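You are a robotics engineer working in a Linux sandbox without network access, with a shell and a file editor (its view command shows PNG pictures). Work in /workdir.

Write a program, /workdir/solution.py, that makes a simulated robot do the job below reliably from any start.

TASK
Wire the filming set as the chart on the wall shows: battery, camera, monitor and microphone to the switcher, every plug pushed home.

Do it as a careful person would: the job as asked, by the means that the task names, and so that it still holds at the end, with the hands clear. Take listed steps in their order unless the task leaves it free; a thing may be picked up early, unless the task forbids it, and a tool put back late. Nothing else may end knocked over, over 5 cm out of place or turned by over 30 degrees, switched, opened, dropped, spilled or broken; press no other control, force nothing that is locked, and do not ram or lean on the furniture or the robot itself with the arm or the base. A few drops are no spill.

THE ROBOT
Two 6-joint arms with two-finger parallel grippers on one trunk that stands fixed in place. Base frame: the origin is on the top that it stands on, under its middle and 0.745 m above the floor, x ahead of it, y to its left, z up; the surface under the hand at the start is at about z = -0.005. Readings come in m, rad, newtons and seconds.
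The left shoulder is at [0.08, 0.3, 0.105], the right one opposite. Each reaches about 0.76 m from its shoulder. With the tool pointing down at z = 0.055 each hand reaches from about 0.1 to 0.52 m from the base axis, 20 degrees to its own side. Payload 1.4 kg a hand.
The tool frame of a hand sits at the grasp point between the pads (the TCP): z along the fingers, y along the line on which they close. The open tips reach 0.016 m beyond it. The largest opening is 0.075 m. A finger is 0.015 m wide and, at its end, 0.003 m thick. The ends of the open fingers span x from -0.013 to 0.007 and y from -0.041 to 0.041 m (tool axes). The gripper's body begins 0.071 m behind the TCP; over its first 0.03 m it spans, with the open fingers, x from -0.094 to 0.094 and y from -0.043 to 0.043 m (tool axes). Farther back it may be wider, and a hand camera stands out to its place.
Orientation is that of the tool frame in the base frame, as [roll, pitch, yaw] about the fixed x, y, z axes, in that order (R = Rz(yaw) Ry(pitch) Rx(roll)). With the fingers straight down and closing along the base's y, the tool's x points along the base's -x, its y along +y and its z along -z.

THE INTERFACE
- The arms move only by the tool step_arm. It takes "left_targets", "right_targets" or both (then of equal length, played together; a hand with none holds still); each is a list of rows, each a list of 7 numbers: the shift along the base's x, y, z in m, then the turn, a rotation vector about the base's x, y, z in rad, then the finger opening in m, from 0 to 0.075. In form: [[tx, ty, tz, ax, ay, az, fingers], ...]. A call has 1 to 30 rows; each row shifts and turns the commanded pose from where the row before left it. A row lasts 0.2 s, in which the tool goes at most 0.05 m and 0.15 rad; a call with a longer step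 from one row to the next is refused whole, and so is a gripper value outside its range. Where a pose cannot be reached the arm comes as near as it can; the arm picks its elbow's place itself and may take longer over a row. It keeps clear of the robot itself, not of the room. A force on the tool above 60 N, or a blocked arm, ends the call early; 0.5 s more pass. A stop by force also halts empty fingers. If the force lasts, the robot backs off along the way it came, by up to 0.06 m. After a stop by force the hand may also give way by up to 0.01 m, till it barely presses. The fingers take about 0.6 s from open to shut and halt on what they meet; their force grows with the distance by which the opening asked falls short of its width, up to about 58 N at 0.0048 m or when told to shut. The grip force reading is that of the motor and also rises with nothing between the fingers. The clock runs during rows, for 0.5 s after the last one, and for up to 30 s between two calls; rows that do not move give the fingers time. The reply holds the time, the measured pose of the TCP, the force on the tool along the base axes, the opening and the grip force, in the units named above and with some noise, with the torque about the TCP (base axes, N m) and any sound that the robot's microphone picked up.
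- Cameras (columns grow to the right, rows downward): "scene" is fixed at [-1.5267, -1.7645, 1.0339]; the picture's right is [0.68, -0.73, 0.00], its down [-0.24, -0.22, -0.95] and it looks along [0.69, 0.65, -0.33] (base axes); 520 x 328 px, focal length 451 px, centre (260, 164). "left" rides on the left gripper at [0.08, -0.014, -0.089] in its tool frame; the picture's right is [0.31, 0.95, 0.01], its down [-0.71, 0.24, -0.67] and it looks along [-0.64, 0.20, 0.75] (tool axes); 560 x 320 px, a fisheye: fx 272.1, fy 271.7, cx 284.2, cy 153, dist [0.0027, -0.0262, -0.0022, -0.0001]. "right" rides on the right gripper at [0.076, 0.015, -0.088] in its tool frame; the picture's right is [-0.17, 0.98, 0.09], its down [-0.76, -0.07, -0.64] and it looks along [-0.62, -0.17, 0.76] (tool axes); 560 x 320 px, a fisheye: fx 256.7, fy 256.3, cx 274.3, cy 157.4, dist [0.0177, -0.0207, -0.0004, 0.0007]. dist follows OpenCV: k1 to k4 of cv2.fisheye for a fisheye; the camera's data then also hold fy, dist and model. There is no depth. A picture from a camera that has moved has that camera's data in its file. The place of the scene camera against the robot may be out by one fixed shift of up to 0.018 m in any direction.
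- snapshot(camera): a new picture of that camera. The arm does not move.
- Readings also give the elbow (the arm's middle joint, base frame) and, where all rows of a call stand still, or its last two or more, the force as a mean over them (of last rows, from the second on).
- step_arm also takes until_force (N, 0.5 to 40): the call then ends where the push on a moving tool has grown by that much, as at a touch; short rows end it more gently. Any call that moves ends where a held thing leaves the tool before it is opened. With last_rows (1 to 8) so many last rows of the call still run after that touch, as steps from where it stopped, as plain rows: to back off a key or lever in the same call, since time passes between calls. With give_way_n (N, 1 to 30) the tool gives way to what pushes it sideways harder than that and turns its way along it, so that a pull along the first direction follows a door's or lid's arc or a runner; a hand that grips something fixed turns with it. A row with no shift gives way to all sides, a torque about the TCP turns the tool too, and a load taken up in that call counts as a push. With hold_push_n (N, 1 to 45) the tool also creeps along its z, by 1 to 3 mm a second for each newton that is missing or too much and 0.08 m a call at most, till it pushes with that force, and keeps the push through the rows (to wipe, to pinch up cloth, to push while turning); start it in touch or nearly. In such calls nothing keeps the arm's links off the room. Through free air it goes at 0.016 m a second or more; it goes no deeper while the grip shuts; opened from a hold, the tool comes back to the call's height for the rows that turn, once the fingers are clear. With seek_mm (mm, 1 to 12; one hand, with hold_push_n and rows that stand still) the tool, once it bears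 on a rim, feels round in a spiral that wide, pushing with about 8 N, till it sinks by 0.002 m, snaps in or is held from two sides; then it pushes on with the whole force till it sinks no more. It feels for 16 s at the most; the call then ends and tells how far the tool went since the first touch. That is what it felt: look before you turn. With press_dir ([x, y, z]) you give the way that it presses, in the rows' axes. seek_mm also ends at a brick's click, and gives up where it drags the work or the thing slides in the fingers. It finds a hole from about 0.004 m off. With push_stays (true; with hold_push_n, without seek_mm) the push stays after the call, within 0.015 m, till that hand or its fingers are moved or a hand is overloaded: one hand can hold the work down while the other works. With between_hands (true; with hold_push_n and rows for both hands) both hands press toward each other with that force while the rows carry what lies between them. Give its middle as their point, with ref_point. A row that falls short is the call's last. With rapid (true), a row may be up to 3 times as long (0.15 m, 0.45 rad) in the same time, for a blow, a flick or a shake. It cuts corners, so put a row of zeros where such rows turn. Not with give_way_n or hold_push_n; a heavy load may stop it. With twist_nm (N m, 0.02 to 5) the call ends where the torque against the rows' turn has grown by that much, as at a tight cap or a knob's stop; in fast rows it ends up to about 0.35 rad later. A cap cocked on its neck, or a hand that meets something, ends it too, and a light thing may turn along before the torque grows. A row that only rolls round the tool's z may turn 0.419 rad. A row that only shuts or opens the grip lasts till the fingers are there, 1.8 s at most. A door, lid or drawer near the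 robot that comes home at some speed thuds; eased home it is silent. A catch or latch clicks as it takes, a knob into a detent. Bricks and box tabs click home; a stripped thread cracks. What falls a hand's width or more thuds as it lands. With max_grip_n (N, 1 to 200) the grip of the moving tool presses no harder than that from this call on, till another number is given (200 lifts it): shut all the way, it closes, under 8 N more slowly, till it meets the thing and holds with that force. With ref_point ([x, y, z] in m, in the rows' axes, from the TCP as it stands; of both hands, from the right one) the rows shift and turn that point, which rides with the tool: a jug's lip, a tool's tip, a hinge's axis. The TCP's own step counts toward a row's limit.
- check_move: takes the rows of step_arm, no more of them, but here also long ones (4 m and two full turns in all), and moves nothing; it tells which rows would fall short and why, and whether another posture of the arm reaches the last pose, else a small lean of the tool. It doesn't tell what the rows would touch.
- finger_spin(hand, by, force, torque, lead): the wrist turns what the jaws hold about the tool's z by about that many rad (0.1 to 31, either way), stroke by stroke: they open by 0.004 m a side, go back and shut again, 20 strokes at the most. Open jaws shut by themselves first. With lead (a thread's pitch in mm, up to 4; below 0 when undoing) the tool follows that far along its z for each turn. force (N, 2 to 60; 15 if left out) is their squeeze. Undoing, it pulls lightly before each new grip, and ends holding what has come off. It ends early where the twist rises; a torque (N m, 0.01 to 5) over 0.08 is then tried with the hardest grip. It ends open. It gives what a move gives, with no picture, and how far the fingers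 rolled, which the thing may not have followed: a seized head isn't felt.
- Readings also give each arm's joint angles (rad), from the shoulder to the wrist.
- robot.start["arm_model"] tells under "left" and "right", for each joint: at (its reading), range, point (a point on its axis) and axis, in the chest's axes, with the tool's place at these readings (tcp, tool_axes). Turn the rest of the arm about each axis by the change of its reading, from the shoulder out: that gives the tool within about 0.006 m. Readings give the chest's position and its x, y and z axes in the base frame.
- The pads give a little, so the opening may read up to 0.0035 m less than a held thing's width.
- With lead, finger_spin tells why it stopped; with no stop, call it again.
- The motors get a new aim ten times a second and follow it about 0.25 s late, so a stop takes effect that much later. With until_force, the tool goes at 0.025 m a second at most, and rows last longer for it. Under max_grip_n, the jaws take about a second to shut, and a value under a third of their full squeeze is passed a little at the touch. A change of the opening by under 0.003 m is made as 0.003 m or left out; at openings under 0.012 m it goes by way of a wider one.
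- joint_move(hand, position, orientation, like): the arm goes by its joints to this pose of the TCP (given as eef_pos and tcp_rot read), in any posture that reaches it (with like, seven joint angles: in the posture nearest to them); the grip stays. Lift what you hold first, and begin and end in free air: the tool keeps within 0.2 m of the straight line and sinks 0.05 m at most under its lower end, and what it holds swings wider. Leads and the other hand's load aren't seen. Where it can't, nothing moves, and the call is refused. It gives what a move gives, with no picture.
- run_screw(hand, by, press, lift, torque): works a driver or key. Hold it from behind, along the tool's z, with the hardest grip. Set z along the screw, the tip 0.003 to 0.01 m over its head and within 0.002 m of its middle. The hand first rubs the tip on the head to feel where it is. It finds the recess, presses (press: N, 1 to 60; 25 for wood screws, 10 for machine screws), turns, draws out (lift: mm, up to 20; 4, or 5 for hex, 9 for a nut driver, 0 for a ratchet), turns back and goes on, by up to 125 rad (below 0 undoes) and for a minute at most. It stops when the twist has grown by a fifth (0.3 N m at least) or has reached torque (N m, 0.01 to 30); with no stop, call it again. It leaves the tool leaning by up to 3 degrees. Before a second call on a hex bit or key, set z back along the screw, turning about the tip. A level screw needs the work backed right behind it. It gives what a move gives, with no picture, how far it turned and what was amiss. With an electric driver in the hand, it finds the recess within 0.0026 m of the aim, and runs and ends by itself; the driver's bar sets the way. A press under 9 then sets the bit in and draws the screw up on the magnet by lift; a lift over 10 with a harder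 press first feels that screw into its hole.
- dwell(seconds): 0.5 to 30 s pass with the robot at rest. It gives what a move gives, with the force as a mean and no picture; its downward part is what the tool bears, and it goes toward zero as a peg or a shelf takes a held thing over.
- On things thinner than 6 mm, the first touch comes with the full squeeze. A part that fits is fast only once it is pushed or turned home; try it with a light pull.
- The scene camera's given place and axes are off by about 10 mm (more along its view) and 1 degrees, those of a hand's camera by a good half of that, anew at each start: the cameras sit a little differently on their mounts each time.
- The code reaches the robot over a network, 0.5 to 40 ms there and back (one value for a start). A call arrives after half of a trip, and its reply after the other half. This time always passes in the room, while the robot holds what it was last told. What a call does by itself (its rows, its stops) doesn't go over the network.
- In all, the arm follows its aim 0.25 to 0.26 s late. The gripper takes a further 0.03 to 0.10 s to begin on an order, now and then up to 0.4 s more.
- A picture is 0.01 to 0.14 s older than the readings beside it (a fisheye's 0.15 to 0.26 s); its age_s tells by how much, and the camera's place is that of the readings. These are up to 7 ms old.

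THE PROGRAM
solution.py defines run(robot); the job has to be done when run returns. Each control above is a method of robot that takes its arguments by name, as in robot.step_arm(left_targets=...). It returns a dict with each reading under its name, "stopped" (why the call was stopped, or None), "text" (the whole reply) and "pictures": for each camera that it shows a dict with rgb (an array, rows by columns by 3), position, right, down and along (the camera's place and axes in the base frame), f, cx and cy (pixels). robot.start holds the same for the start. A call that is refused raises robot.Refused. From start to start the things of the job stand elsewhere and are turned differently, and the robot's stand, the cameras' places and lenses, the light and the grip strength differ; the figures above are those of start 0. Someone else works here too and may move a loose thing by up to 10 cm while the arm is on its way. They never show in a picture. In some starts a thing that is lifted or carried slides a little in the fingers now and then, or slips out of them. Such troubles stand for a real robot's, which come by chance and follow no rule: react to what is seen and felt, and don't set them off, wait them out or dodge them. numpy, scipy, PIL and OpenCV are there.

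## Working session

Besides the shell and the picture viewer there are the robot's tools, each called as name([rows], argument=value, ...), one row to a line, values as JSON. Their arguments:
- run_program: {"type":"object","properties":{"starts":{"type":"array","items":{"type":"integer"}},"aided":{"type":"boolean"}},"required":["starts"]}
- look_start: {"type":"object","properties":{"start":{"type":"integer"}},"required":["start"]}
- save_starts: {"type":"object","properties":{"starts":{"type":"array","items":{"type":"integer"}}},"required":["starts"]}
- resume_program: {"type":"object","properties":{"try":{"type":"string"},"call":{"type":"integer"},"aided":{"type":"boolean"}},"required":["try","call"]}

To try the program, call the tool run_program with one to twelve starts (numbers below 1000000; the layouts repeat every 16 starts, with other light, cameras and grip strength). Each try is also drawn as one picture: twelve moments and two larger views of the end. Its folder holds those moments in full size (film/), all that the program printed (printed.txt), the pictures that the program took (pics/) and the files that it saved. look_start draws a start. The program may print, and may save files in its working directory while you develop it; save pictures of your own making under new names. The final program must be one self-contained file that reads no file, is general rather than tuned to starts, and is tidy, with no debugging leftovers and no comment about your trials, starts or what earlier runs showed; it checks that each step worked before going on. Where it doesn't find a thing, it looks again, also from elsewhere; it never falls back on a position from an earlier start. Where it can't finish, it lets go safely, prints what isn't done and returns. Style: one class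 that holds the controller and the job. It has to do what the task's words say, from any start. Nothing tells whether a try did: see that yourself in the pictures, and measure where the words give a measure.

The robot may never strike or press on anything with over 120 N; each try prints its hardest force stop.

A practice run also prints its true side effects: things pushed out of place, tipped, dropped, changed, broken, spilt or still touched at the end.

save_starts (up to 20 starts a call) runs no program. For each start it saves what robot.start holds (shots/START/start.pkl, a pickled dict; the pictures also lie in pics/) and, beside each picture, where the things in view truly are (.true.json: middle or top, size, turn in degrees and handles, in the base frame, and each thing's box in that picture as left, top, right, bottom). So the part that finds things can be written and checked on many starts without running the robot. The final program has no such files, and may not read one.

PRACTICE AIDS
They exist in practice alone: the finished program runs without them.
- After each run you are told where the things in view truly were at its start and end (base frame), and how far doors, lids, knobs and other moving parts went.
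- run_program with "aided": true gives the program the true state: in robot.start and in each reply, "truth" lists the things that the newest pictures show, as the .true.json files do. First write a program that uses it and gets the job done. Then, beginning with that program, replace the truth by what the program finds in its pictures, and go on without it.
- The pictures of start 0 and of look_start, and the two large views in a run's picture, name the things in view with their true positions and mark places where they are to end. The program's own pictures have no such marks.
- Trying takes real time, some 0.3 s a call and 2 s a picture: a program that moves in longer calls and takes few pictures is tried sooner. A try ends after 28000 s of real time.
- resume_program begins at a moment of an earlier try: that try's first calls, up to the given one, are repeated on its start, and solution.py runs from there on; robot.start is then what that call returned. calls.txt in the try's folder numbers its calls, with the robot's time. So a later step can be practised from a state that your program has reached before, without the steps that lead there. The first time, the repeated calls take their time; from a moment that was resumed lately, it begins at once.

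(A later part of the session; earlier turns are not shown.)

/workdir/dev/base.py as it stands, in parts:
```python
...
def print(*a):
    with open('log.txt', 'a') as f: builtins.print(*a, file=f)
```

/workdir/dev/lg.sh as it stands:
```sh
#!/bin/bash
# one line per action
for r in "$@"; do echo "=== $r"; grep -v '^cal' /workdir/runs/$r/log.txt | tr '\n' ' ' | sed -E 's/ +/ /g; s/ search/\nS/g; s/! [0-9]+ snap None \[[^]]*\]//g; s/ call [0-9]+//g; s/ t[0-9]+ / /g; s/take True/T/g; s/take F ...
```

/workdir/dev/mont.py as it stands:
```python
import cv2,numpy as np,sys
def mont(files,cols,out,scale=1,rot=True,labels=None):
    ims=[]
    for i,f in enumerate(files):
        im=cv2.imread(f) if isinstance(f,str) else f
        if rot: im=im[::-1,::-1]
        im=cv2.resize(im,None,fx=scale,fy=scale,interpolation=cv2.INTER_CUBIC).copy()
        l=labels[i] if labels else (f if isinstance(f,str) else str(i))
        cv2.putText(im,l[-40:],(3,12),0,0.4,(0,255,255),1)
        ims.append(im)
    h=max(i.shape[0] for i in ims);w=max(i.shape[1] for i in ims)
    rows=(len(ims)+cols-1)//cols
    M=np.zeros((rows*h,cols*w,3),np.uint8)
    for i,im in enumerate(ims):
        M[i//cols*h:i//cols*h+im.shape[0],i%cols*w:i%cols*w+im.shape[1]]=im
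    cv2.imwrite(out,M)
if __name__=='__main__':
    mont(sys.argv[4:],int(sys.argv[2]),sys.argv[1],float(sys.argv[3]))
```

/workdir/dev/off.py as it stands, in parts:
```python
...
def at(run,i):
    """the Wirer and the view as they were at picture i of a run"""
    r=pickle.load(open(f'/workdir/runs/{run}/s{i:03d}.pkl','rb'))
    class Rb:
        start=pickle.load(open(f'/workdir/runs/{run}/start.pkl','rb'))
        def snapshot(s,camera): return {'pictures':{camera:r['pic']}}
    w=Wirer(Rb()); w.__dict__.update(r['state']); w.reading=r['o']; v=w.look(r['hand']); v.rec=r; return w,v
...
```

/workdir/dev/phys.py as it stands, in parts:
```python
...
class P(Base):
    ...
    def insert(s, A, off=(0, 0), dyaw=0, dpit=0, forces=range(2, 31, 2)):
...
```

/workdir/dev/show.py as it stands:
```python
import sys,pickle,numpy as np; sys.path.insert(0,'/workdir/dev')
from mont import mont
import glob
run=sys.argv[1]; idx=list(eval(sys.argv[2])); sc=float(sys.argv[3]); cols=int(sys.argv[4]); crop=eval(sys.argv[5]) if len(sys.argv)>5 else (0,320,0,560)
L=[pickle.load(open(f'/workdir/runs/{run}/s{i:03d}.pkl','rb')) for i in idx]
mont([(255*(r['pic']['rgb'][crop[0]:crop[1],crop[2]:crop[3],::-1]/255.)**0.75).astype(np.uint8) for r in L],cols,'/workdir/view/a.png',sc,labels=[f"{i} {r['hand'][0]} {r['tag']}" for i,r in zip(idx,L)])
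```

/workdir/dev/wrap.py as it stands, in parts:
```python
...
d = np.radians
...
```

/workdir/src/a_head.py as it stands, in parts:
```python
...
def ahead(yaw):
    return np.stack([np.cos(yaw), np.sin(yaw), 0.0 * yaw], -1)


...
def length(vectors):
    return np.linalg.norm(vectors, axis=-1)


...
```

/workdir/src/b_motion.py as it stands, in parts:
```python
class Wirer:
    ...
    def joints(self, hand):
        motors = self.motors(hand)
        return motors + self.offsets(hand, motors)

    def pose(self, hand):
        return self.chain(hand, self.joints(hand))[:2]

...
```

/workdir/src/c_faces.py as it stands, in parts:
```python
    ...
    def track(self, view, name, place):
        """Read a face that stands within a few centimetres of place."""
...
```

run_program(starts=[0,1,2,3,8,10,11,15], aided=true)

```text
start 0: the program ran to its end; ended at 882 s after 518 calls; force stops 0; side effects: none; picture: runs/022_start0/film.png
truly, at the start (base frame, m): yellow plug middle [0.241, 0.281, 0.002], turned -22.0 degrees; yellow plug middle [0.133, -0.167, 0.002], turned 174.0 degrees; red lead middle [0.306, 0.125, -0.002]; red plug middle [0.378, 0.334, 0.001], turned -31.0 degrees; red plug middle [0.228, -0.082, 0.001], turned 159.0 degrees; white lead middle [0.268, -0.071, -0.001]; white plug middle [0.306, 0.147, 0.002], turned -11.0 degrees; white plug middle [0.211, -0.285, 0.002], turned 160.0 degrees; blue lead middle [0.356, 0.002, -0.002]; blue plug middle [0.434, 0.207, 0.001], turned -16.0 degrees; blue plug middle [0.321, -0.215, 0.001], turned 179.0 degrees; battery middle [0.521, 0.34, 0.072], turned -63.0 degrees; monitor middle [0.437, -0.236, 0.095], turned -101.0 degrees; microphone middle [0.372, -0.368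, 0.104], turned -115.0 degrees; camera middle [0.519, 0.186, 0.071], turned -96.0 degrees; small fountain tier middle [0.453, 0.43, 0.01], turned -101.0 degrees
truly, at the end (base frame, m): yellow lead middle [0.293, -0.209, 0.027]; yellow plug middle [0.412, -0.068, 0.038], turned -100.0 degrees; yellow plug middle [0.352, -0.384, 0.038], turned -101.0 degrees; red lead middle [0.327, 0.133, 0.013]; red plug middle [0.416, 0.017, 0.037], turned -97.0 degrees; white lead middle [0.334, 0.2, 0.024]; white plug middle [0.443, 0.312, 0.038], turned 82.0 degrees; white plug middle [0.433, 0.102, 0.037], turned 81.0 degrees; blue lead middle [0.282, -0.094, 0.013]; blue plug middle [0.41, -0.024, 0.037], turned -100.0 degrees; blue plug middle [0.358, -0.22, 0.037], turned -103.0 degrees; microphone middle [0.421, -0.398, 0.104], turned -101.0 degrees; monitor middle [0.437, -0.236, 0.095], turned -101.0 degrees; small fountain tier middle [0.453, 0.43, 0.01], turned -101.0 degrees; large fountain tier middle [0.367, 0.617, 0.013], turned -118.0 degrees; battery middle [0.522, 0.301, 0.072], turned -98.0 degrees

start 1: the program ran to its end; ended at 735 s after 451 calls; force stops 0; side effects: none; picture: runs/022_start1/film.png
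truly, at the start (base frame, m): yellow lead middle [0.183, -0.128, 0.0]; yellow plug middle [0.158, 0.099, 0.003], turned 24.0 degrees; yellow plug middle [0.186, -0.36, 0.003], turned 175.0 degrees; red lead middle [0.308, -0.19, 0.002]; red plug middle [0.353, 0.006, 0.004], turned -40.0 degrees; red plug middle [0.295, -0.39, 0.003], turned 164.0 degrees; white lead middle [0.231, -0.223, 0.0]; white plug middle [0.232, -0.007, 0.003], turned -13.0 degrees; white plug middle [0.208, -0.437, 0.003], turned 157.0 degrees; blue lead middle [0.308, -0.051, 0.0]; blue plug middle [0.297, 0.169, 0.003], turned 9.0 degrees; blue plug middle [0.342, -0.267, 0.004], turned -160.0 degrees; battery middle [0.421, 0.296, 0.072], turned -85.0 degrees; fountain crown middle [0.385, 0.392, 0.011], turned -83.0 degrees; monitor middle [0.436, -0.314, 0.095], turned -93.0 degrees; camera middle [0.45, 0.133, 0.071], turned -69.0 degrees
truly, at the end (base frame, m): yellow lead middle [0.271, -0.285, 0.016]; yellow plug middle [0.376, -0.149, 0.038], turned -94.0 degrees; yellow plug middle [0.361, -0.438, 0.038], turned -93.0 degrees; red lead middle [0.279, -0.182, 0.016]; red plug middle [0.369, -0.105, 0.039], turned -97.0 degrees; red plug middle [0.357, -0.309, 0.038], turned -97.0 degrees; white lead middle [0.278, 0.131, 0.018]; white plug middle [0.389, 0.224, 0.039], turned -94.0 degrees; white plug middle [0.378, 0.018, 0.038], turned -94.0 degrees; blue lead middle [0.274, 0.024, 0.015]; blue plug middle [0.384, 0.108, 0.038], turned -93.0 degrees; blue plug middle [0.372, -0.065, 0.038], turned -94.0 degrees; small fountain tier middle [0.277, 0.394, 0.012], turned -71.0 degrees; large fountain tier middle [0.278, 0.526, 0.015], turned -87.0 degrees; fountain crown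 middle [0.385, 0.392, 0.011], turned -83.0 degrees; microphone middle [0.429, -0.442, 0.103], turned -93.0 degrees

start 2: the program ran to its end; ended at 924 s after 564 calls; force stops 0; side effects: none; picture: runs/022_start2/film.png
truly, at the start (base frame, m): yellow lead middle [0.177, -0.106, 0.001]; yellow plug middle [0.153, 0.122, 0.005], turned 17.0 degrees; yellow plug middle [0.163, -0.335, 0.005], turned 179.0 degrees; red lead middle [0.19, 0.092, 0.002]; red plug middle [0.162, 0.304, 0.004], turned 14.0 degrees; red plug middle [0.235, -0.112, 0.005], turned -142.0 degrees; white lead middle [0.355, 0.07, 0.002]; white plug middle [0.243, 0.248, 0.005], turned 56.0 degrees; white plug middle [0.39, -0.143, 0.005], turned -176.0 degrees; blue lead middle [0.331, 0.07, 0.001]; blue plug middle [0.299, 0.283, 0.004], turned 23.0 degrees; blue plug middle [0.296, -0.141, 0.004], turned 171.0 degrees; battery middle [0.438, 0.36, 0.071], turned -106.0 degrees; monitor middle [0.475, -0.222, 0.094], turned -90.0 degrees; camera middle [0.454, 0.21, 0.07], turned -83.0 degrees; microphone middle [0.422, -0.374, 0.102], turned -97.0 degrees
truly, at the end (base frame, m): yellow lead middle [0.312, -0.22, 0.031]; yellow plug middle [0.402, -0.059, 0.039], turned 92.0 degrees; yellow plug middle [0.404, -0.373, 0.039], turned 91.0 degrees; red lead middle [0.288, -0.125, 0.015]; red plug middle [0.39, -0.019, 0.038], turned -88.0 degrees; red plug middle [0.399, -0.223, 0.038], turned -89.0 degrees; white lead middle [0.281, 0.212, 0.017]; white plug middle [0.383, 0.319, 0.038], turned -88.0 degrees; white plug middle [0.386, 0.103, 0.038], turned -87.0 degrees; blue lead middle [0.342, 0.071, 0.016]; blue plug middle [0.4, 0.214, 0.038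], turned -89.0 degrees; blue plug middle [0.389, 0.022, 0.04], turned -88.0 degrees; small fountain tier middle [0.318, 0.437, 0.013], turned -57.0 degrees; battery middle [0.459, 0.321, 0.071], turned -89.0 degrees; microphone middle [0.472, -0.371, 0.102], turned -89.0 degrees; large fountain tier middle [0.258, 0.67, 0.016], turned -128.0 degrees

start 3: the program ran to its end; ended at 1380 s after 787 calls; force stops 0; side effects: gear blue lead a was dropped, not set down; picture: runs/022_start3/film.png
truly, at the start (base frame, m): yellow lead middle [0.238, 0.065, -0.006]; yellow plug middle [0.207, 0.288, -0.002], turned 32.0 degrees; yellow plug middle [0.232, -0.166, -0.002], turned 180.0 degrees; red lead middle [0.258, 0.171, -0.006]; red plug middle [0.254, 0.392, -0.002], turned 1.0 degrees; red plug middle [0.262, -0.05, -0.002], turned -179.0 degrees; white lead middle [0.334, -0.067, -0.006]; white plug middle [0.311, 0.15, -0.002], turned 21.0 degrees; white plug middle [0.311, -0.286, -0.002], turned 174.0 degrees; blue lead middle [0.377, 0.032, -0.006]; blue plug middle [0.359, 0.251, -0.002], turned 3.0 degrees; blue plug middle [0.396, -0.188, -0.002], turned -173.0 degrees; camera middle [0.471, 0.242, 0.065], turned -87.0 degrees; monitor middle [0.498, -0.175, 0.089], turned -86.0 degrees; microphone middle [0.464, -0.351, 0.097], turned -82.0 degrees; battery middle [0.4, 0.395, 0.066], turned -103.0 degrees
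truly, at the end (base frame, m): yellow lead middle [0.344, -0.192, 0.012]; yellow plug middle [0.425, -0.034, 0.033], turned -86.0 degrees; yellow plug middle [0.447, -0.341, 0.033], turned -86.0 degrees; red lead middle [0.3, 0.146, 0.008]; red plug middle [0.394, 0.239, 0.032], turned -89.0 degrees; red plug middle [0.409, 0.048, 0.032], turned -88.0 degrees; white lead middle [0.295, 0.228, 0.014]; white plug middle [0.388, 0.346, 0.033], turned -85.0 degrees; white plug middle [0.404, 0.13, 0.033], turned -85.0 degrees; blue lead middle [0.372, -0.032, 0.011]; blue plug middle [0.39, 0.029, 0.005], turned 72.0 degrees; blue plug middle [0.418, -0.169, 0.033], turned -90.0 degrees; battery middle [0.466, 0.352, 0.066], turned -86.0 degrees; fountain crown middle [0.422, 0.511, 0.005], turned -96.0 degrees; camera middle [0.473, 0.242, 0.065], turned -87.0 degrees; microphone middle [0.515, -0.336, 0.097], turned -86.0 degrees
Not plugged in: switcher, OUT

start 8: the program ran to its end; ended at 1873 s after 918 calls; force stops 0; side effects: none; picture: runs/022_start8/film.png
truly, at the start (base frame, m): yellow lead middle [0.248, -0.018, -0.003]; yellow plug middle [0.173, 0.2, 0.001], turned 24.0 degrees; yellow plug middle [0.272, -0.245, 0.001], turned 176.0 degrees; red lead middle [0.289, 0.04, -0.002]; red plug middle [0.259, 0.255, 0.0], turned 12.0 degrees; red plug middle [0.237, -0.162, 0.001], turned 149.0 degrees; white lead middle [0.305, -0.046, 0.0]; white plug middle [0.352, 0.168, 0.001], turned -20.0 degrees; white plug middle [0.309, -0.265, 0.001], turned 178.0 degrees; blue lead middle [0.359, 0.075, -0.003]; blue plug middle [0.313, 0.28, 0.0], turned 44.0 degrees; blue plug middle [0.391, -0.142, 0.0], turned -162.0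 degrees; camera middle [0.439, 0.31, 0.07], turned -48.0 degrees; microphone middle [0.443, -0.328, 0.102], turned -147.0 degrees; battery middle [0.412, 0.442, 0.071], turned -52.0 degrees; monitor middle [0.487, -0.171, 0.094], turned -86.0 degrees
truly, at the end (base frame, m): yellow lead middle [0.229, -0.171, 0.0]; yellow plug middle [0.238, 0.056, 0.001], turned 172.0 degrees; yellow plug middle [0.314, -0.374, 0.001], turned 43.0 degrees; red lead middle [0.238, 0.059, -0.002]; red plug middle [0.298, 0.27, 0.0], turned -27.0 degrees; red plug middle [0.171, -0.149, 0.0], turned 152.0 degrees; white lead middle [0.239, 0.229, 0.006]; white plug middle [0.355, 0.365, 0.037], turned -85.0 degrees; white plug middle [0.253, 0.023, 0.003], turned -170.0 degrees; blue lead middle [0.25, -0.076, 0.015]; blue plug middle [0.188, 0.038, 0.004], turned 48.0 degrees; blue plug middle [0.407, -0.176, 0.036], turned -88.0 degrees; battery middle [0.434, 0.373, 0.071], turned -85.0 degrees; large fountain tier middle [0.202, 0.641, 0.013], turned -57.0 degrees; camera middle [0.439, 0.249, 0.07], turned -84.0 degrees; microphone middle [0.472, -0.341, 0.102], turned -44.0 degrees
Not plugged in: switcher, 12 V
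Not plugged in: camera, VIDEO
Not plugged in: switcher, IN 2
Not plugged in: switcher, OUT
Not plugged in: microphone, SOUND
Not plugged in: switcher, MIC

start 10: the program ran to its end; ended at 818 s after 497 calls; force stops 0; side effects: none; picture: runs/022_start10/film.png
truly, at the start (base frame, m): yellow lead middle [0.181, 0.126, -0.001]; yellow plug middle [0.212, 0.352, 0.003], turned -2.0 degrees; yellow plug middle [0.189, -0.102, 0.003], turned 174.0 degrees; red lead middle [0.187, -0.01, 0.001]; red plug middle [0.261, 0.141, 0.002], turned -77.0 degrees; red plug middle [0.21, -0.221, 0.002], turned -176.0 degrees; white lead middle [0.331, -0.076, -0.001]; white plug middle [0.371, 0.141, 0.003], turned -9.0 degrees; white plug middle [0.269, -0.286, 0.003], turned 164.0 degrees; blue lead middle [0.299, 0.097, -0.001]; blue plug middle [0.304, 0.316, 0.002], turned -21.0 degrees; blue plug middle [0.301, -0.124, 0.002], turned 177.0 degrees; battery middle [0.449, 0.377, 0.07], turned -71.0 degrees; camera middle [0.472, 0.198, 0.069], turned -97.0 degrees; microphone middle [0.416, -0.408, 0.101], turned -130.0 degrees; monitor middle [0.449, -0.231, 0.093], turned -94.0 degrees
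truly, at the end (base frame, m): yellow lead middle [0.296, -0.22, 0.022]; yellow plug middle [0.398, -0.069, 0.038], turned -94.0 degrees; yellow plug middle [0.374, -0.384, 0.037], turned -95.0 degrees; red lead middle [0.285, -0.093, 0.015]; red plug middle [0.39, -0.025, 0.037], turned -99.0 degrees; red plug middle [0.375, -0.225, 0.037], turned -98.0 degrees; white lead middle [0.296, 0.223, 0.013]; white plug middle [0.388, 0.32, 0.037], turned -93.0 degrees; white plug middle [0.4, 0.097, 0.037], turned -93.0 degrees; blue lead middle [0.311, 0.111, 0.013]; blue plug middle [0.395, 0.209, 0.037], turned -100.0 degrees; blue plug middle [0.393, 0.013, 0.037], turned -90.0 degrees; small fountain tier middle [0.391, 0.479, 0.011], turned -58.0 degrees; microphone middle [0.442, -0.39, 0.101], turned -94.0 degrees; battery middle [0.466, 0.316, 0.07], turned -93.0 degrees; large fountain tier middle [0.301, 0.627, 0.014], turned -99.0 degrees

start 11: the program ran to its end; ended at 730 s after 454 calls; force stops 0; side effects: none; picture: runs/022_start11/film.png
truly, at the start (base frame, m): yellow lead middle [0.232, 0.054, -0.003]; yellow plug middle [0.202, 0.247, 0.001], turned 53.0 degrees; red lead middle [0.339, 0.058, -0.003]; red plug middle [0.3, 0.274, 0.0], turned 23.0 degrees; red plug middle [0.344, -0.163, 0.0], turned -179.0 degrees; white lead middle [0.246, -0.039, -0.003]; white plug middle [0.314, 0.172, 0.001], turned -15.0 degrees; white plug middle [0.182, -0.251, 0.001], turned 159.0 degrees; blue lead middle [0.316, -0.103, -0.001]; blue plug middle [0.382, 0.101, 0.0], turned -15.0 degrees; blue plug middle [0.296, -0.313, 0.0], turned -159.0 degrees; battery middle [0.511, 0.313, 0.069], turned -96.0 degrees; microphone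 middle [0.375, -0.408, 0.099], turned -85.0 degrees; monitor middle [0.447, -0.264, 0.092], turned -99.0 degrees; camera middle [0.489, 0.159, 0.068], turned -90.0 degrees; fountain crown middle [0.512, 0.434, 0.008], turned -60.0 degrees
truly, at the end (base frame, m): yellow lead middle [0.293, -0.234, 0.026]; yellow plug middle [0.409, -0.094, 0.036], turned -98.0 degrees; yellow plug middle [0.361, -0.406, 0.036], turned -99.0 degrees; red lead middle [0.32, 0.078, 0.012]; red plug middle [0.438, 0.174, 0.035], turned -96.0 degrees; red plug middle [0.411, -0.011, 0.036], turned -97.0 degrees; white lead middle [0.344, 0.211, 0.015]; white plug middle [0.46, 0.323, 0.035], turned -95.0 degrees; white plug middle [0.423, 0.072, 0.035], turned -99.0 degrees; blue lead middle [0.295, -0.116, 0.015]; blue plug middle [0.405, -0.051, 0.035], turned -99.0 degrees; blue plug middle [0.374, -0.253, 0.035], turned -100.0 degrees; small fountain tier middle [0.38, 0.491, 0.009], turned -149.0 degrees; microphone middle [0.429, -0.416, 0.099], turned -99.0 degrees; monitor middle [0.452, -0.265, 0.092], turned -99.0 degrees; large fountain tier middle [0.338, 0.632, 0.013], turned -51.0 degrees

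start 15: the program ran to its end; ended at 694 s after 437 calls; force stops 0; side effects: none; picture: runs/022_start15/film.png
truly, at the start (base frame, m): yellow lead middle [0.112, -0.038, -0.004]; yellow plug middle [0.229, -0.218, 0.0], turned -130.0 degrees; red lead middle [0.236, 0.125, -0.004]; red plug middle [0.219, 0.346, -0.001], turned 4.0 degrees; red plug middle [0.252, -0.096, -0.001], turned -176.0 degrees; white lead middle [0.245, 0.02, -0.002]; white plug middle [0.268, 0.228, 0.0], turned -24.0 degrees; white plug middle [0.313, -0.187, 0.0], turned -149.0 degrees; blue lead middle [0.361, -0.058, -0.004]; blue plug middle [0.379, 0.155, -0.001], turned -20.0 degrees; blue plug middle [0.402, -0.272, -0.001], turned -179.0 degrees; battery middle [0.373, 0.344, 0.069], turned -21.0 degrees; camera middle [0.49, 0.238, 0.068], turned -94.0 degrees; monitor middle [0.495, -0.197, 0.092], turned -91.0 degrees; microphone middle [0.484, -0.379, 0.1], turned -105.0 degrees; small fountain tier middle [0.288, 0.488, 0.008], turned -88.0 degrees
truly, at the end (base frame, m): yellow lead middle [0.337, -0.192, 0.017]; yellow plug middle [0.431, -0.04, 0.035], turned -90.0 degrees; yellow plug middle [0.428, -0.352, 0.035], turned -91.0 degrees; red lead middle [0.313, -0.09, 0.014]; red plug middle [0.421, 0.002, 0.035], turned -90.0 degrees; red plug middle [0.419, -0.197, 0.035], turned -92.0 degrees; white lead middle [0.304, 0.243, 0.013]; white plug middle [0.394, 0.353, 0.035], turned -88.0 degrees; white plug middle [0.422, 0.129, 0.035], turned -90.0 degrees; blue lead middle [0.31, 0.14, 0.011]; blue plug middle [0.409, 0.243, 0.035], turned -93.0 degrees; blue plug middle [0.42, 0.046, 0.034], turned -92.0 degrees; small fountain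 tier middle [0.288, 0.488, 0.008], turned -88.0 degrees; battery middle [0.474, 0.354, 0.069], turned -89.0 degrees; large fountain tier middle [0.253, 0.67, 0.012], turned -120.0 degrees; fountain crown middle [0.433, 0.518, 0.007], turned -124.0 degrees
```

```bash
cd /workdir; cp -r src /tmp/src_022; mkdir -p keep; cat src/*.py > keep/v022.py; dev/lg.sh 022_start8 | cut -c1-420
```

```text
=== 022_start8

S #24 .. DO STAND camera [-129 234]<36> [-137 211]<0> shut[60.0] ~ camera [439 310 42] [439 249 6]
S #31 .. DO STAND battery [-151 369]<33> [-137 334]<0> shut[11.3] ~ battery [412 442 38] [433 373 5]
S #35 .. DO STAND microphone [-154 -306]<-62> [-154 -306]<-62> shut[34.5] ~ microphone [443 -328 -57] [453 -314 -5]
S #36 .. DO STAND microphone [-154 -306]<-62> [-137 -361]<0> shut[36.5] ~ microphone [453 -314 -5] [472 -341 46]
S #45 .. right yellow [274 -227] <-93> <0 3> to [300 -330]<-56> c7.6 T [0.8 -0.2 2.6] shut[12.2] <0 3>[32] -
S #51 .. left blue [390 -142] <-62> <0 48> monitor c3.7 T [-0.2 -0.5 -0.5] shut[19.4] <17 48>[38]  #52 q0.64 sight1[0.3 2.0 0.7] #53 q0.63[0.7 -0.5 1.0]<0 -1> push [-2.7 0.5 -0.1]<-2 2> SNAP 6[8.8 1.1 0.7][8.3 0.1 0.5]<-1 1>F[-5 -3 -0] SEATED
S #55 b[315 184]<126>0.90 left blue [315 184] <126> <-180 32> to [180 -30]<118> c2.9 T [0.6 -1.2 1.8] shut[19.7] <-180 32>[38] -
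S #60 b[196 80]<-143>0.94 left blue [196 80] <-143> <0 37> OUT c0.7 F [-1.4 -0.1 5.4] shut[11.9] -
S #66 b[204 84]<-142>0.93 right blue [204 84] <-142> <-180 3> to [180 30]<139> c3.0 F -
S #77 b[204 84]<-141>0.93 left blue [204 84] <-141> <-180 3> to [180 30]<110> c2.5 F -
S #82 b[203 81]<-158>0.94 right blue [203 81] <-158> <-180 3> to [180 30]<139> c2.9 T [0.7 0.4 5.1] shut[21.5] <-180 3>[38] -
S #88 b[181 37]<-178>0.86 right blue [181 37] <-178> <0 37> OUT c1.6 F -
S #99 .. right blue [182 38] <176> <0 37> OUT c1.2 F -
S #110 .. left blue [181 37] <-171> <0 37> OUT c1.3 F [-1.0 -0.2 5.7] shut[11.6] -
S #121 .. right blue [200 53] <160> <0 37> OUT c0.7 F -
S #132 .. left white [340 144] <67> <0 43> battery c4.7 T [-0.9 0.5 1.9] shut[11.9] <-9 43>[32]  #133 q0.59 sight1[2.7 -1.2 -0.4] sight1[-0.8 0.1 1.4] #134 q0.59[-1.8 0.3 1.4]<-0 1> push [-1.4 -0.7 -0.1]<1 0> SNAP 6[9.0 -0.8 1.1][9.6 -1.1 0.9]<0 0>F[-8 1 1] SEATED
S #145 w[268 -11]<-85>1.03 left white [268 -11] <-85> <0 37> 12 V c5.5 T [-0.7 1.2 2.9] shut[12.2] <0 37>[32] ! 514 stopped in row 7 left hand: the arm was blocked; the commanded pose is now the measured [push, push, press, press] #146 q0.51 sight1[-0.1 -0.0 -0.7] #147 q0.50[0.5 1.0 0.3]<-1 -4> push [-22.1 2.0 8.8]<3 8> 32[14.6 5.2 -6.1][-5.6 4.1 2.9]<3 6>F[0 -0 0] after sight1[-12.5 -2.5 1.1] [5.5 2.5 -2.6] true [-1
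S #159 b[202 71]<159>0.84 right blue [202 71] <159> <0 37> OUT c0.9 F -
S #170 b[201 72]<161>0.81 right blue [201 72] <161> <0 3> to [180 60]<108> c2.1 F -
S #181 b[207 63]<166>0.73 left blue [207 63] <166> <-180 3> to [300 90]<82> c2.6 F -
S #192 b[206 62]<167>0.76 right blue [206 62] <167> <0 37> OUT c2.2 F -
S #203 b[206 63]<167>0.79 left blue [206 63] <167> <-180 3> to [300 90]<82> c2.6 F -
S #214 b[203 63]<167>0.79 right blue [203 63] <167> <0 37> OUT c1.0 F -
S #225 .. right yellow [303 -334] <-71> <0 37> microphone c4.8 T [1.9 -1.3 0.8] shut[11.9] <0 37>[32] #226 q0.69 sight0[0.0 0.0 0.0] -
S #237 .. right yellow [312 -361] <-43> <0 37> microphone c4.6 T [-0.7 -2.4 0.5] shut[11.9] <-9 37>[32] #238 q0.67 sight0[0.0 0.0 0.0] -
S #249 .. right yellow [309 -366] <-43> <0 37> microphone c4.6 T [0.4 -1.0 0.5] shut[11.9] <0 37>[32] #250 q0.68 sight0[0.0 0.0 0.0] -
S #261 .. right yellow [309 -368] <-42> <0 32> to [330 -330]<-22> c7.6 T [0.1 0.0 0.5] shut[11.9] <-9 32>[32] -
S #272 .. right yellow [308 -318] <-35> <0 32> cord to [280 -332]<-54> c7.8 T [0.4 0.7 0.5] shut[2.0] <0 32>[23] -
S #283 .. left red [264 247] <83> <-180 3> to [300 270]<48> c8.8 T [-0.3 -0.5 3.8] shut[19.4] <-180 3>[38] - PRESS_HOME #286 12 V True shut[0.0] END seated 2 calls 918 pics 286 t 1873 real 1799 
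```

View /workdir/runs/022_start15/film.png

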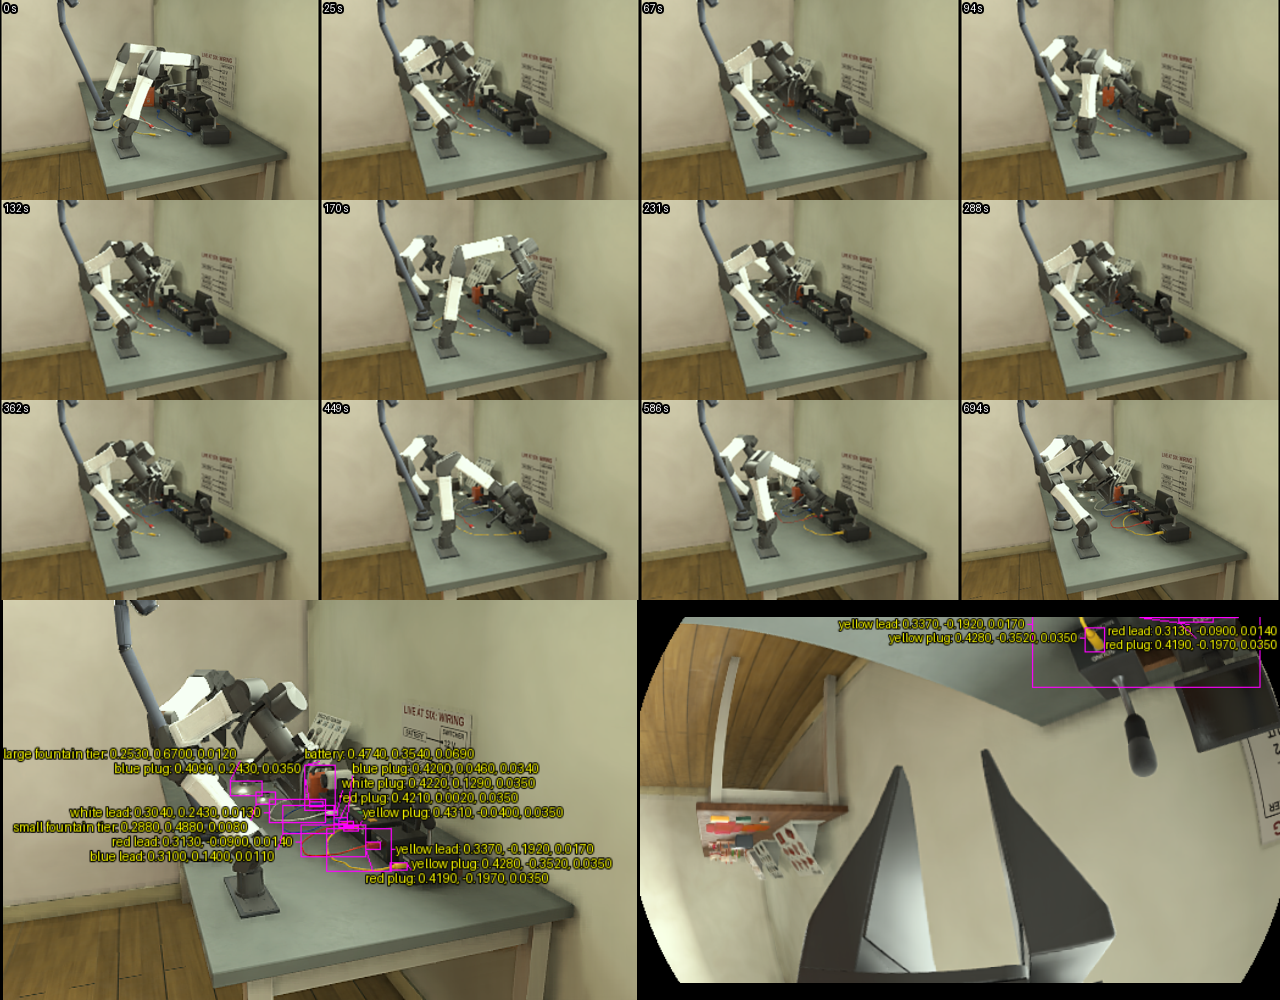

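```bash
cd /workdir; grep -n -B1 -A3 "STAND mic" runs/022_start8/log.txt | grep -v search | cut -c1-200; grep -A8 "! 514" runs/022_start8/log.txt | cut -c1-260; dev/lg.sh 022_start3 | cut -c1-330; python dev/show.py 022_start8 "[55,60,66,99,146,147]" 0.9 3
```

```text
10-    ! 122 None stopped in row 4 (right hand): the held thing left the tool; the commanded pose is now the ['straighten', 'straighten', 'press', 'press']
11:DO STAND microphone [-154 -306]<-62> [-154 -306]<-62>  shut[34.5]
12-      ~ microphone [443 -328 -57] [453 -314 -5]
14:DO STAND microphone [-154 -306]<-62> [-137 -361]<0>  shut[36.5]
15-      ~ microphone [453 -314 -5] [472 -341 46]
17-DO call 158 #45 t345 right yellow [274 -227] <-93> way <0 3>  to [300 -330]<-56> cost 7.6
    ! 514 None stopped in row 7 (left hand): the arm was blocked; the commanded pose is now the measured  ['push', 'push', 'press', 'press']
    #146 q0.51 sight1[-0.1 -0.0 -0.7] #147 q0.50[0.5 1.0 0.3]<-1 -4> push [-22.1 2.0 8.8]<3 8>  32[14.6 5.2 -6.1][-5.6 4.1 2.9]<3 6>F[0 -0 0]
    after  sight1[-12.5 -2.5 1.1] [5.5 2.5 -2.6] true [-15.0 3.9 10.2]<6 9>
    ! 533 None stopped in row 6 (left hand): the arm was blocked; the commanded pose is now the measured  ['push', 'push', 'press', 'press']
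    push [-15.0 3.9 10.2]<6 9>  32[8.8 5.6 -5.9][-5.5 6.5 2.9]<4 6>F[0 0 0]
  ==> STUCK
 search #159 b[202 71]<159>0.84
DO call 558 #159 t1126 right blue [202 71] <159> way <0 37>  ('switcher', 'OUT') cost 0.9
  take False  None
=== 022_start3

S #28 .. DO STAND battery [-177 381]<-18> [-134 312]<0> shut[11.1] ~ battery [400 395 -13] [445 349 5]
S #32 .. right blue [391 -183] <-75> <0 37> monitor c3.8 T [0.0 -0.6 -3.1] shut[20.4] <17 37>[38] #33 q0.57 sight0[0.0 0.0 0.0] -
S #38 .. DO STAND microphone [-180 -385]<4> [-134 -370]<0> shut[33.5] ~ microphone [464 -351 8] [501 -337 4]
S #42 .. right blue [397 -192] <-32> <0 37> monitor c3.2 T [-0.8 -0.8 -3.6] shut[19.0] <0 37>[38]  #43 q0.64 sight1[0.3 0.5 0.5] #44 q0.61[-0.2 -0.2 1.4]<0 1> push [-2.3 -0.8 -1.6]<0 -2> SNAP 20[15.9 0.4 3.8][7.7 -0.5 -0.0]<0 -3>F[-20 1 -2] SEATED
S #46 b[350 226]<94>0.92 left blue [350 226] <94> <-180 32> to [180 30]<114> c2.4 T [0.3 -0.1 -4.5] shut[19.4] <-180 32>[38] - ~ switcher [435 45 6] [444 15 15]
S #48 b[173 33]<107>0.97 right blue [173 33] <107> <0 37> OUT c0.9 T [0.0 -0.1 -0.5] shut[17.7] <0 37>[29] #49 q0.38 sight1[0.2 1.5 1.0] #50 q0.40[4.6 0.1 1.2]<-0 -3> push [-40.4 -23.6 12.6]<-92 10> after sight1[15.4 0.1 -0.5] [-22.4 -0.1 0.5] true [-58.8 -22.8 12.6]<-92 10> -
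S #57 b[262 -14]<178>0.91 left blue [293 -3] <-138> <-180 32> cord to [194 0]<114> c5.3 F [0.4 -0.4 -3.0] shut[0.0] -
S #68
S #78
S #80 b[263 -15]<-172>0.97 right blue [294 -1] <-140> <-180 32> cord to [207 10]<143> c7.4 F [-0.6 -0.1 -3.0] shut[0.0] -
S #86 .. left red [253 390] <93> <0 43> camera c5.0 T [-1.0 1.3 -1.8] shut[18.9] <0 43>[38]  #87 q0.68 sight1[-0.5 -0.0 -0.3] #88 q0.67[-1.7 0.7 1.6]<-0 1> push [-4.1 0.7 -1.0]<0 0> SNAP 16[11.0 0.6 2.5][7.9 0.1 -0.4]<0 -1>F[-14 1 2] SEATED
S #91 r[261 -75]<-87>1.00 b[263 -15]<-179>0.87 left red [261 -75] <-87> <0 37> IN 2 c2.8 T [-1.3 -0.9 -3.6] shut[19.4] <0 37>[29]  #92 q0.71 sight1[0.3 -0.3 0.3] #93 q0.71[-1.5 0.7 1.3]<-0 2> push [-3.4 1.6 -1.1]<1 -1> SNAP 16[53.6 13.8 -0.0][8.0 1.1 0.3]<4 0>F[-12 2 -3] SEATED ~ switcher [444 15 15] [481 29 8]
S #98 b[286 33]<-58>1.00 left blue [286 33] <-58> <0 37> OUT c0.8 F -
S #103 b[286 32]<-58>1.00 right blue [286 32] <-58> <0 3> to [180 60]<112> c2.2 F -
S #105 b[286 33]<-57>1.00 left blue [286 33] <-57> <0 37> OUT c0.8 F -
S #116 b[286 33]<-57>1.00 left blue [304 85] <175> <-180 32> cord to [201 8]<112> c3.5 F [0.7 -0.8 -4.3] shut[0.0] -
S #120 b[285 23]<-51>0.91 right blue [285 23] <-51> <0 37> OUT c5.9 F -
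S #122 b[284 25]<-55>0.87 right blue [284 25] <-55> <0 3> to [180 60]<112> c2.0 T [1.7 1.7 0.6] shut[19.6] <0 3>[38] -
S #125 .. left blue [188 0] <40> <-180 32> to [210 90]<103> c2.1 F -
S #136 .. right blue [189 -8] <30> <0 37> OUT c1.3 F -
S #139 .. left blue [188 -0] <43> <-180 32> to [180 60]<113> c2.1 F -
S #144 .. right blue [160 -28] <41> <0 32> cord to [193 28]<113> c3.5 F [-0.4 -1.4 0.2] shut[0.0] -
S #147 .. right blue [195 12] <63> <0 37> OUT c0.7 T [0.4 -0.1 -0.7] shut[17.9] <0 37>[29] ! 543 stopped in row 8 right hand: the arm was blocked; the commanded pose is now the measured [push, push, press, press] #148 q0.40 sight1[-0.4 1.1 0.3] #149 q0.40[0.8 -0.0 1.1]<-0 -1> push [-57.0 18.8 21.6]<134 27> 32[14.0 -1.0 -3.9][-46
S #152 .. right yellow [232 -156] <-90> <-180 3> to [300 -360]<-81> c7.8 T [1.0 -1.0 -0.0] shut[12.1] <-180 3>[31] -
S #154 .. right yellow [304 -366] <-83> <0 37> microphone c5.0 T [0.7 0.1 -0.6] shut[12.1] <0 37>[31]  #155 q0.63 sight1[0.1 -0.1 -0.3] #156 q0.64[-1.1 -0.1 2.4]<-0 0> push [-4.0 3.0 0.9]<0 1> SNAP 24[46.8 -0.3 2.4][27.8 -0.2 0.3]<0 0>F[-16 -1 1] SEATED
S #158 y[226 -10]<106>0.96 right yellow [226 -10] <106> <0 37> MIC c0.7 T [-1.2 0.1 -1.4] shut[12.1] <0 37>[31] ~ microphone [501 -337 4] [515 -336 4]  #159 q0.65 sight1[0.5 -0.4 -0.2] #160 q0.64[-2.1 -0.2 2.6]<-0 1> push [-2.6 -0.2 -0.7]<0 0> SNAP 24[32.6 -1.3 2.2][28.5 0.7 0.3]<0 0>F[-13 1 -1] SEATED
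S #162 w[310 -287]<-95>0.93 w[307 150]<111>0.91 left white [307 150] <111> <-180 3> to [300 330]<67> c8.9 T [-0.0 0.5 -3.9] shut[12.2] <-180 3>[31] -
S #173 w[301 333]<73>1.00 left white [301 333] <73> <0 43> battery c3.8 T [0.3 -0.3 -3.2] shut[12.1] <0 43>[31]  #174 q0.66 sight1[1.2 -1.4 -1.4] sight1[-0.6 1.0 -0.0] #175 q0.65[-2.2 0.6 3.3]<0 1> push [-4.3 0.9 -0.1]<0 -1> SNAP 24[33.2 -0.6 2.2][7.8 -0.1 -0.1]<1 -1>F[-15 -0 -2] SEATED ~ battery [445 349 5] [466 352 4]
S #178 w[297 -10]<-68>0.93 left white [297 -10] <-68> <0 37> 12 V c0.7 T [-1.6 -0.2 -3.9] shut[12.2] <0 37>[31]  #179 q0.65 sight1[-0.2 -0.7 -0.2] #180 q0.67[-0.9 0.6 3.8]<-0 3> push [-1.9 1.3 -0.1]<1 -1> SNAP 20[11.9 2.8 2.2][9.0 0.6 -0.1]<1 -1>F[-23 1 4] SEATED PRESS_HOME #183 OUT True shut[0.0] END seated 7 calls 787 pics 183
```

View /workdir/view/a.png

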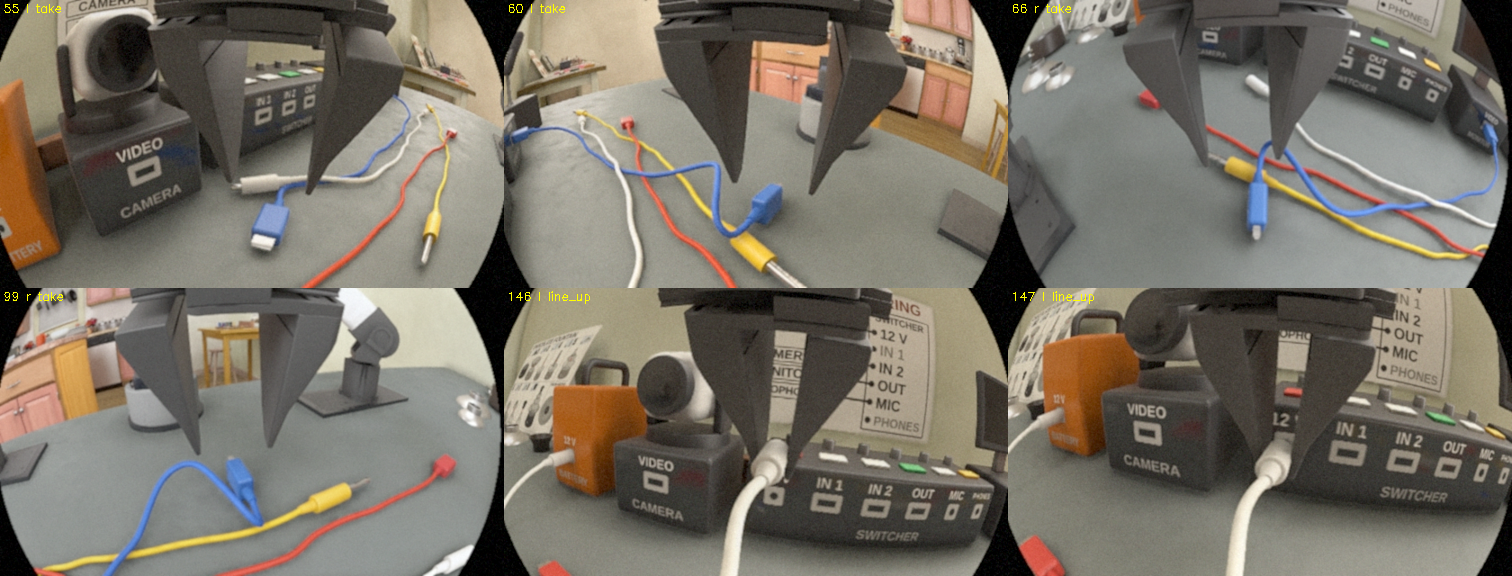

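```bash
cd /workdir; cat > /tmp/t.py <<'EOF'
import sys; sys.path.insert(0,'/workdir/dev')
from off import *
np.set_printoptions(precision=1)
for run,i in (('022_start8',134),('022_start8',146),('022_start8',147),('022_start3',33)):
    w,v=at(run,i); T=v.rec['truth']; toe,R=w.pose(v.hand); t=min([t for t in T if t['name']==w.held.colour+' plug'],key=lambda t:length(np.array(t['centre'])-toe)); n=w.target[0]; g=[t for t in T if t['name']==n][0]; a=d(g['yaw']+90)
    r=w.track(v,n,w.gear[n])
    print(i,'toe',toe*1e3,'plug',np.array(t['centre'])*1e3,t['tilt'],'gear est',w.gear[n][:3]*1e3,'%.0f'%np.degrees(w.gear[n][3]),'true',(np.array(g['centre'])-ahead(a)*g['size'][1]/2)[:2]*1e3,'%.0f'%np.degrees(a),'track',r and (len(r[0]),r[1][:3]*1e3),np.degrees(w.joints(v.hand)),w.reading[v.hand+'_wrist_force'])
EOF
python /tmp/t.py; python dev/show.py 022_start3 "[33,46,48,49,57,98,103,125,147]" 0.9 3
```

```text
134 toe [335.5 362.6  32.5] plug [339. 364.  38.] 91 gear est [372.9 365.8  35.2] 5 true [370.2 367.5] 5 track None [ 17.3 -26.6 151.4  13.   -8.4   9.1] [-0.4, 0.0, -2.2]
146 toe [342.4 144.9  70.9] plug [330. 143.  84.] 93 gear est [409.3  42.9  35.6] 3 true [410.2  43.6] 4 track (16, array([409.7,  45.2,  36. ])) [-38.2  -9.1 126.4  33.9  23.7 -35.1] [0.0, 0.6, -0.1]
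147 toe [360.3 147.4  31.9] plug [351. 146.  47.] 83 gear est [409.7  45.2  36. ] 4 true [410.2  43.6] 4 track (14, array([409.2,  45.3,  35.4])) [-31.    2.8 121.3  33.8  14.2 -31.8] [-1.5, -0.2, -1.8]
33 toe [ 378.7 -165.4   78. ] plug [ 382. -164.   79.] 120 gear est [ 436.  -177.5   35.9] 3 true [ 437.1 -179.3] 4 track None [ 24.2  -8.  127.4  21.4  -8.6  18.2] [0.1, 6.3, -2.3]
```

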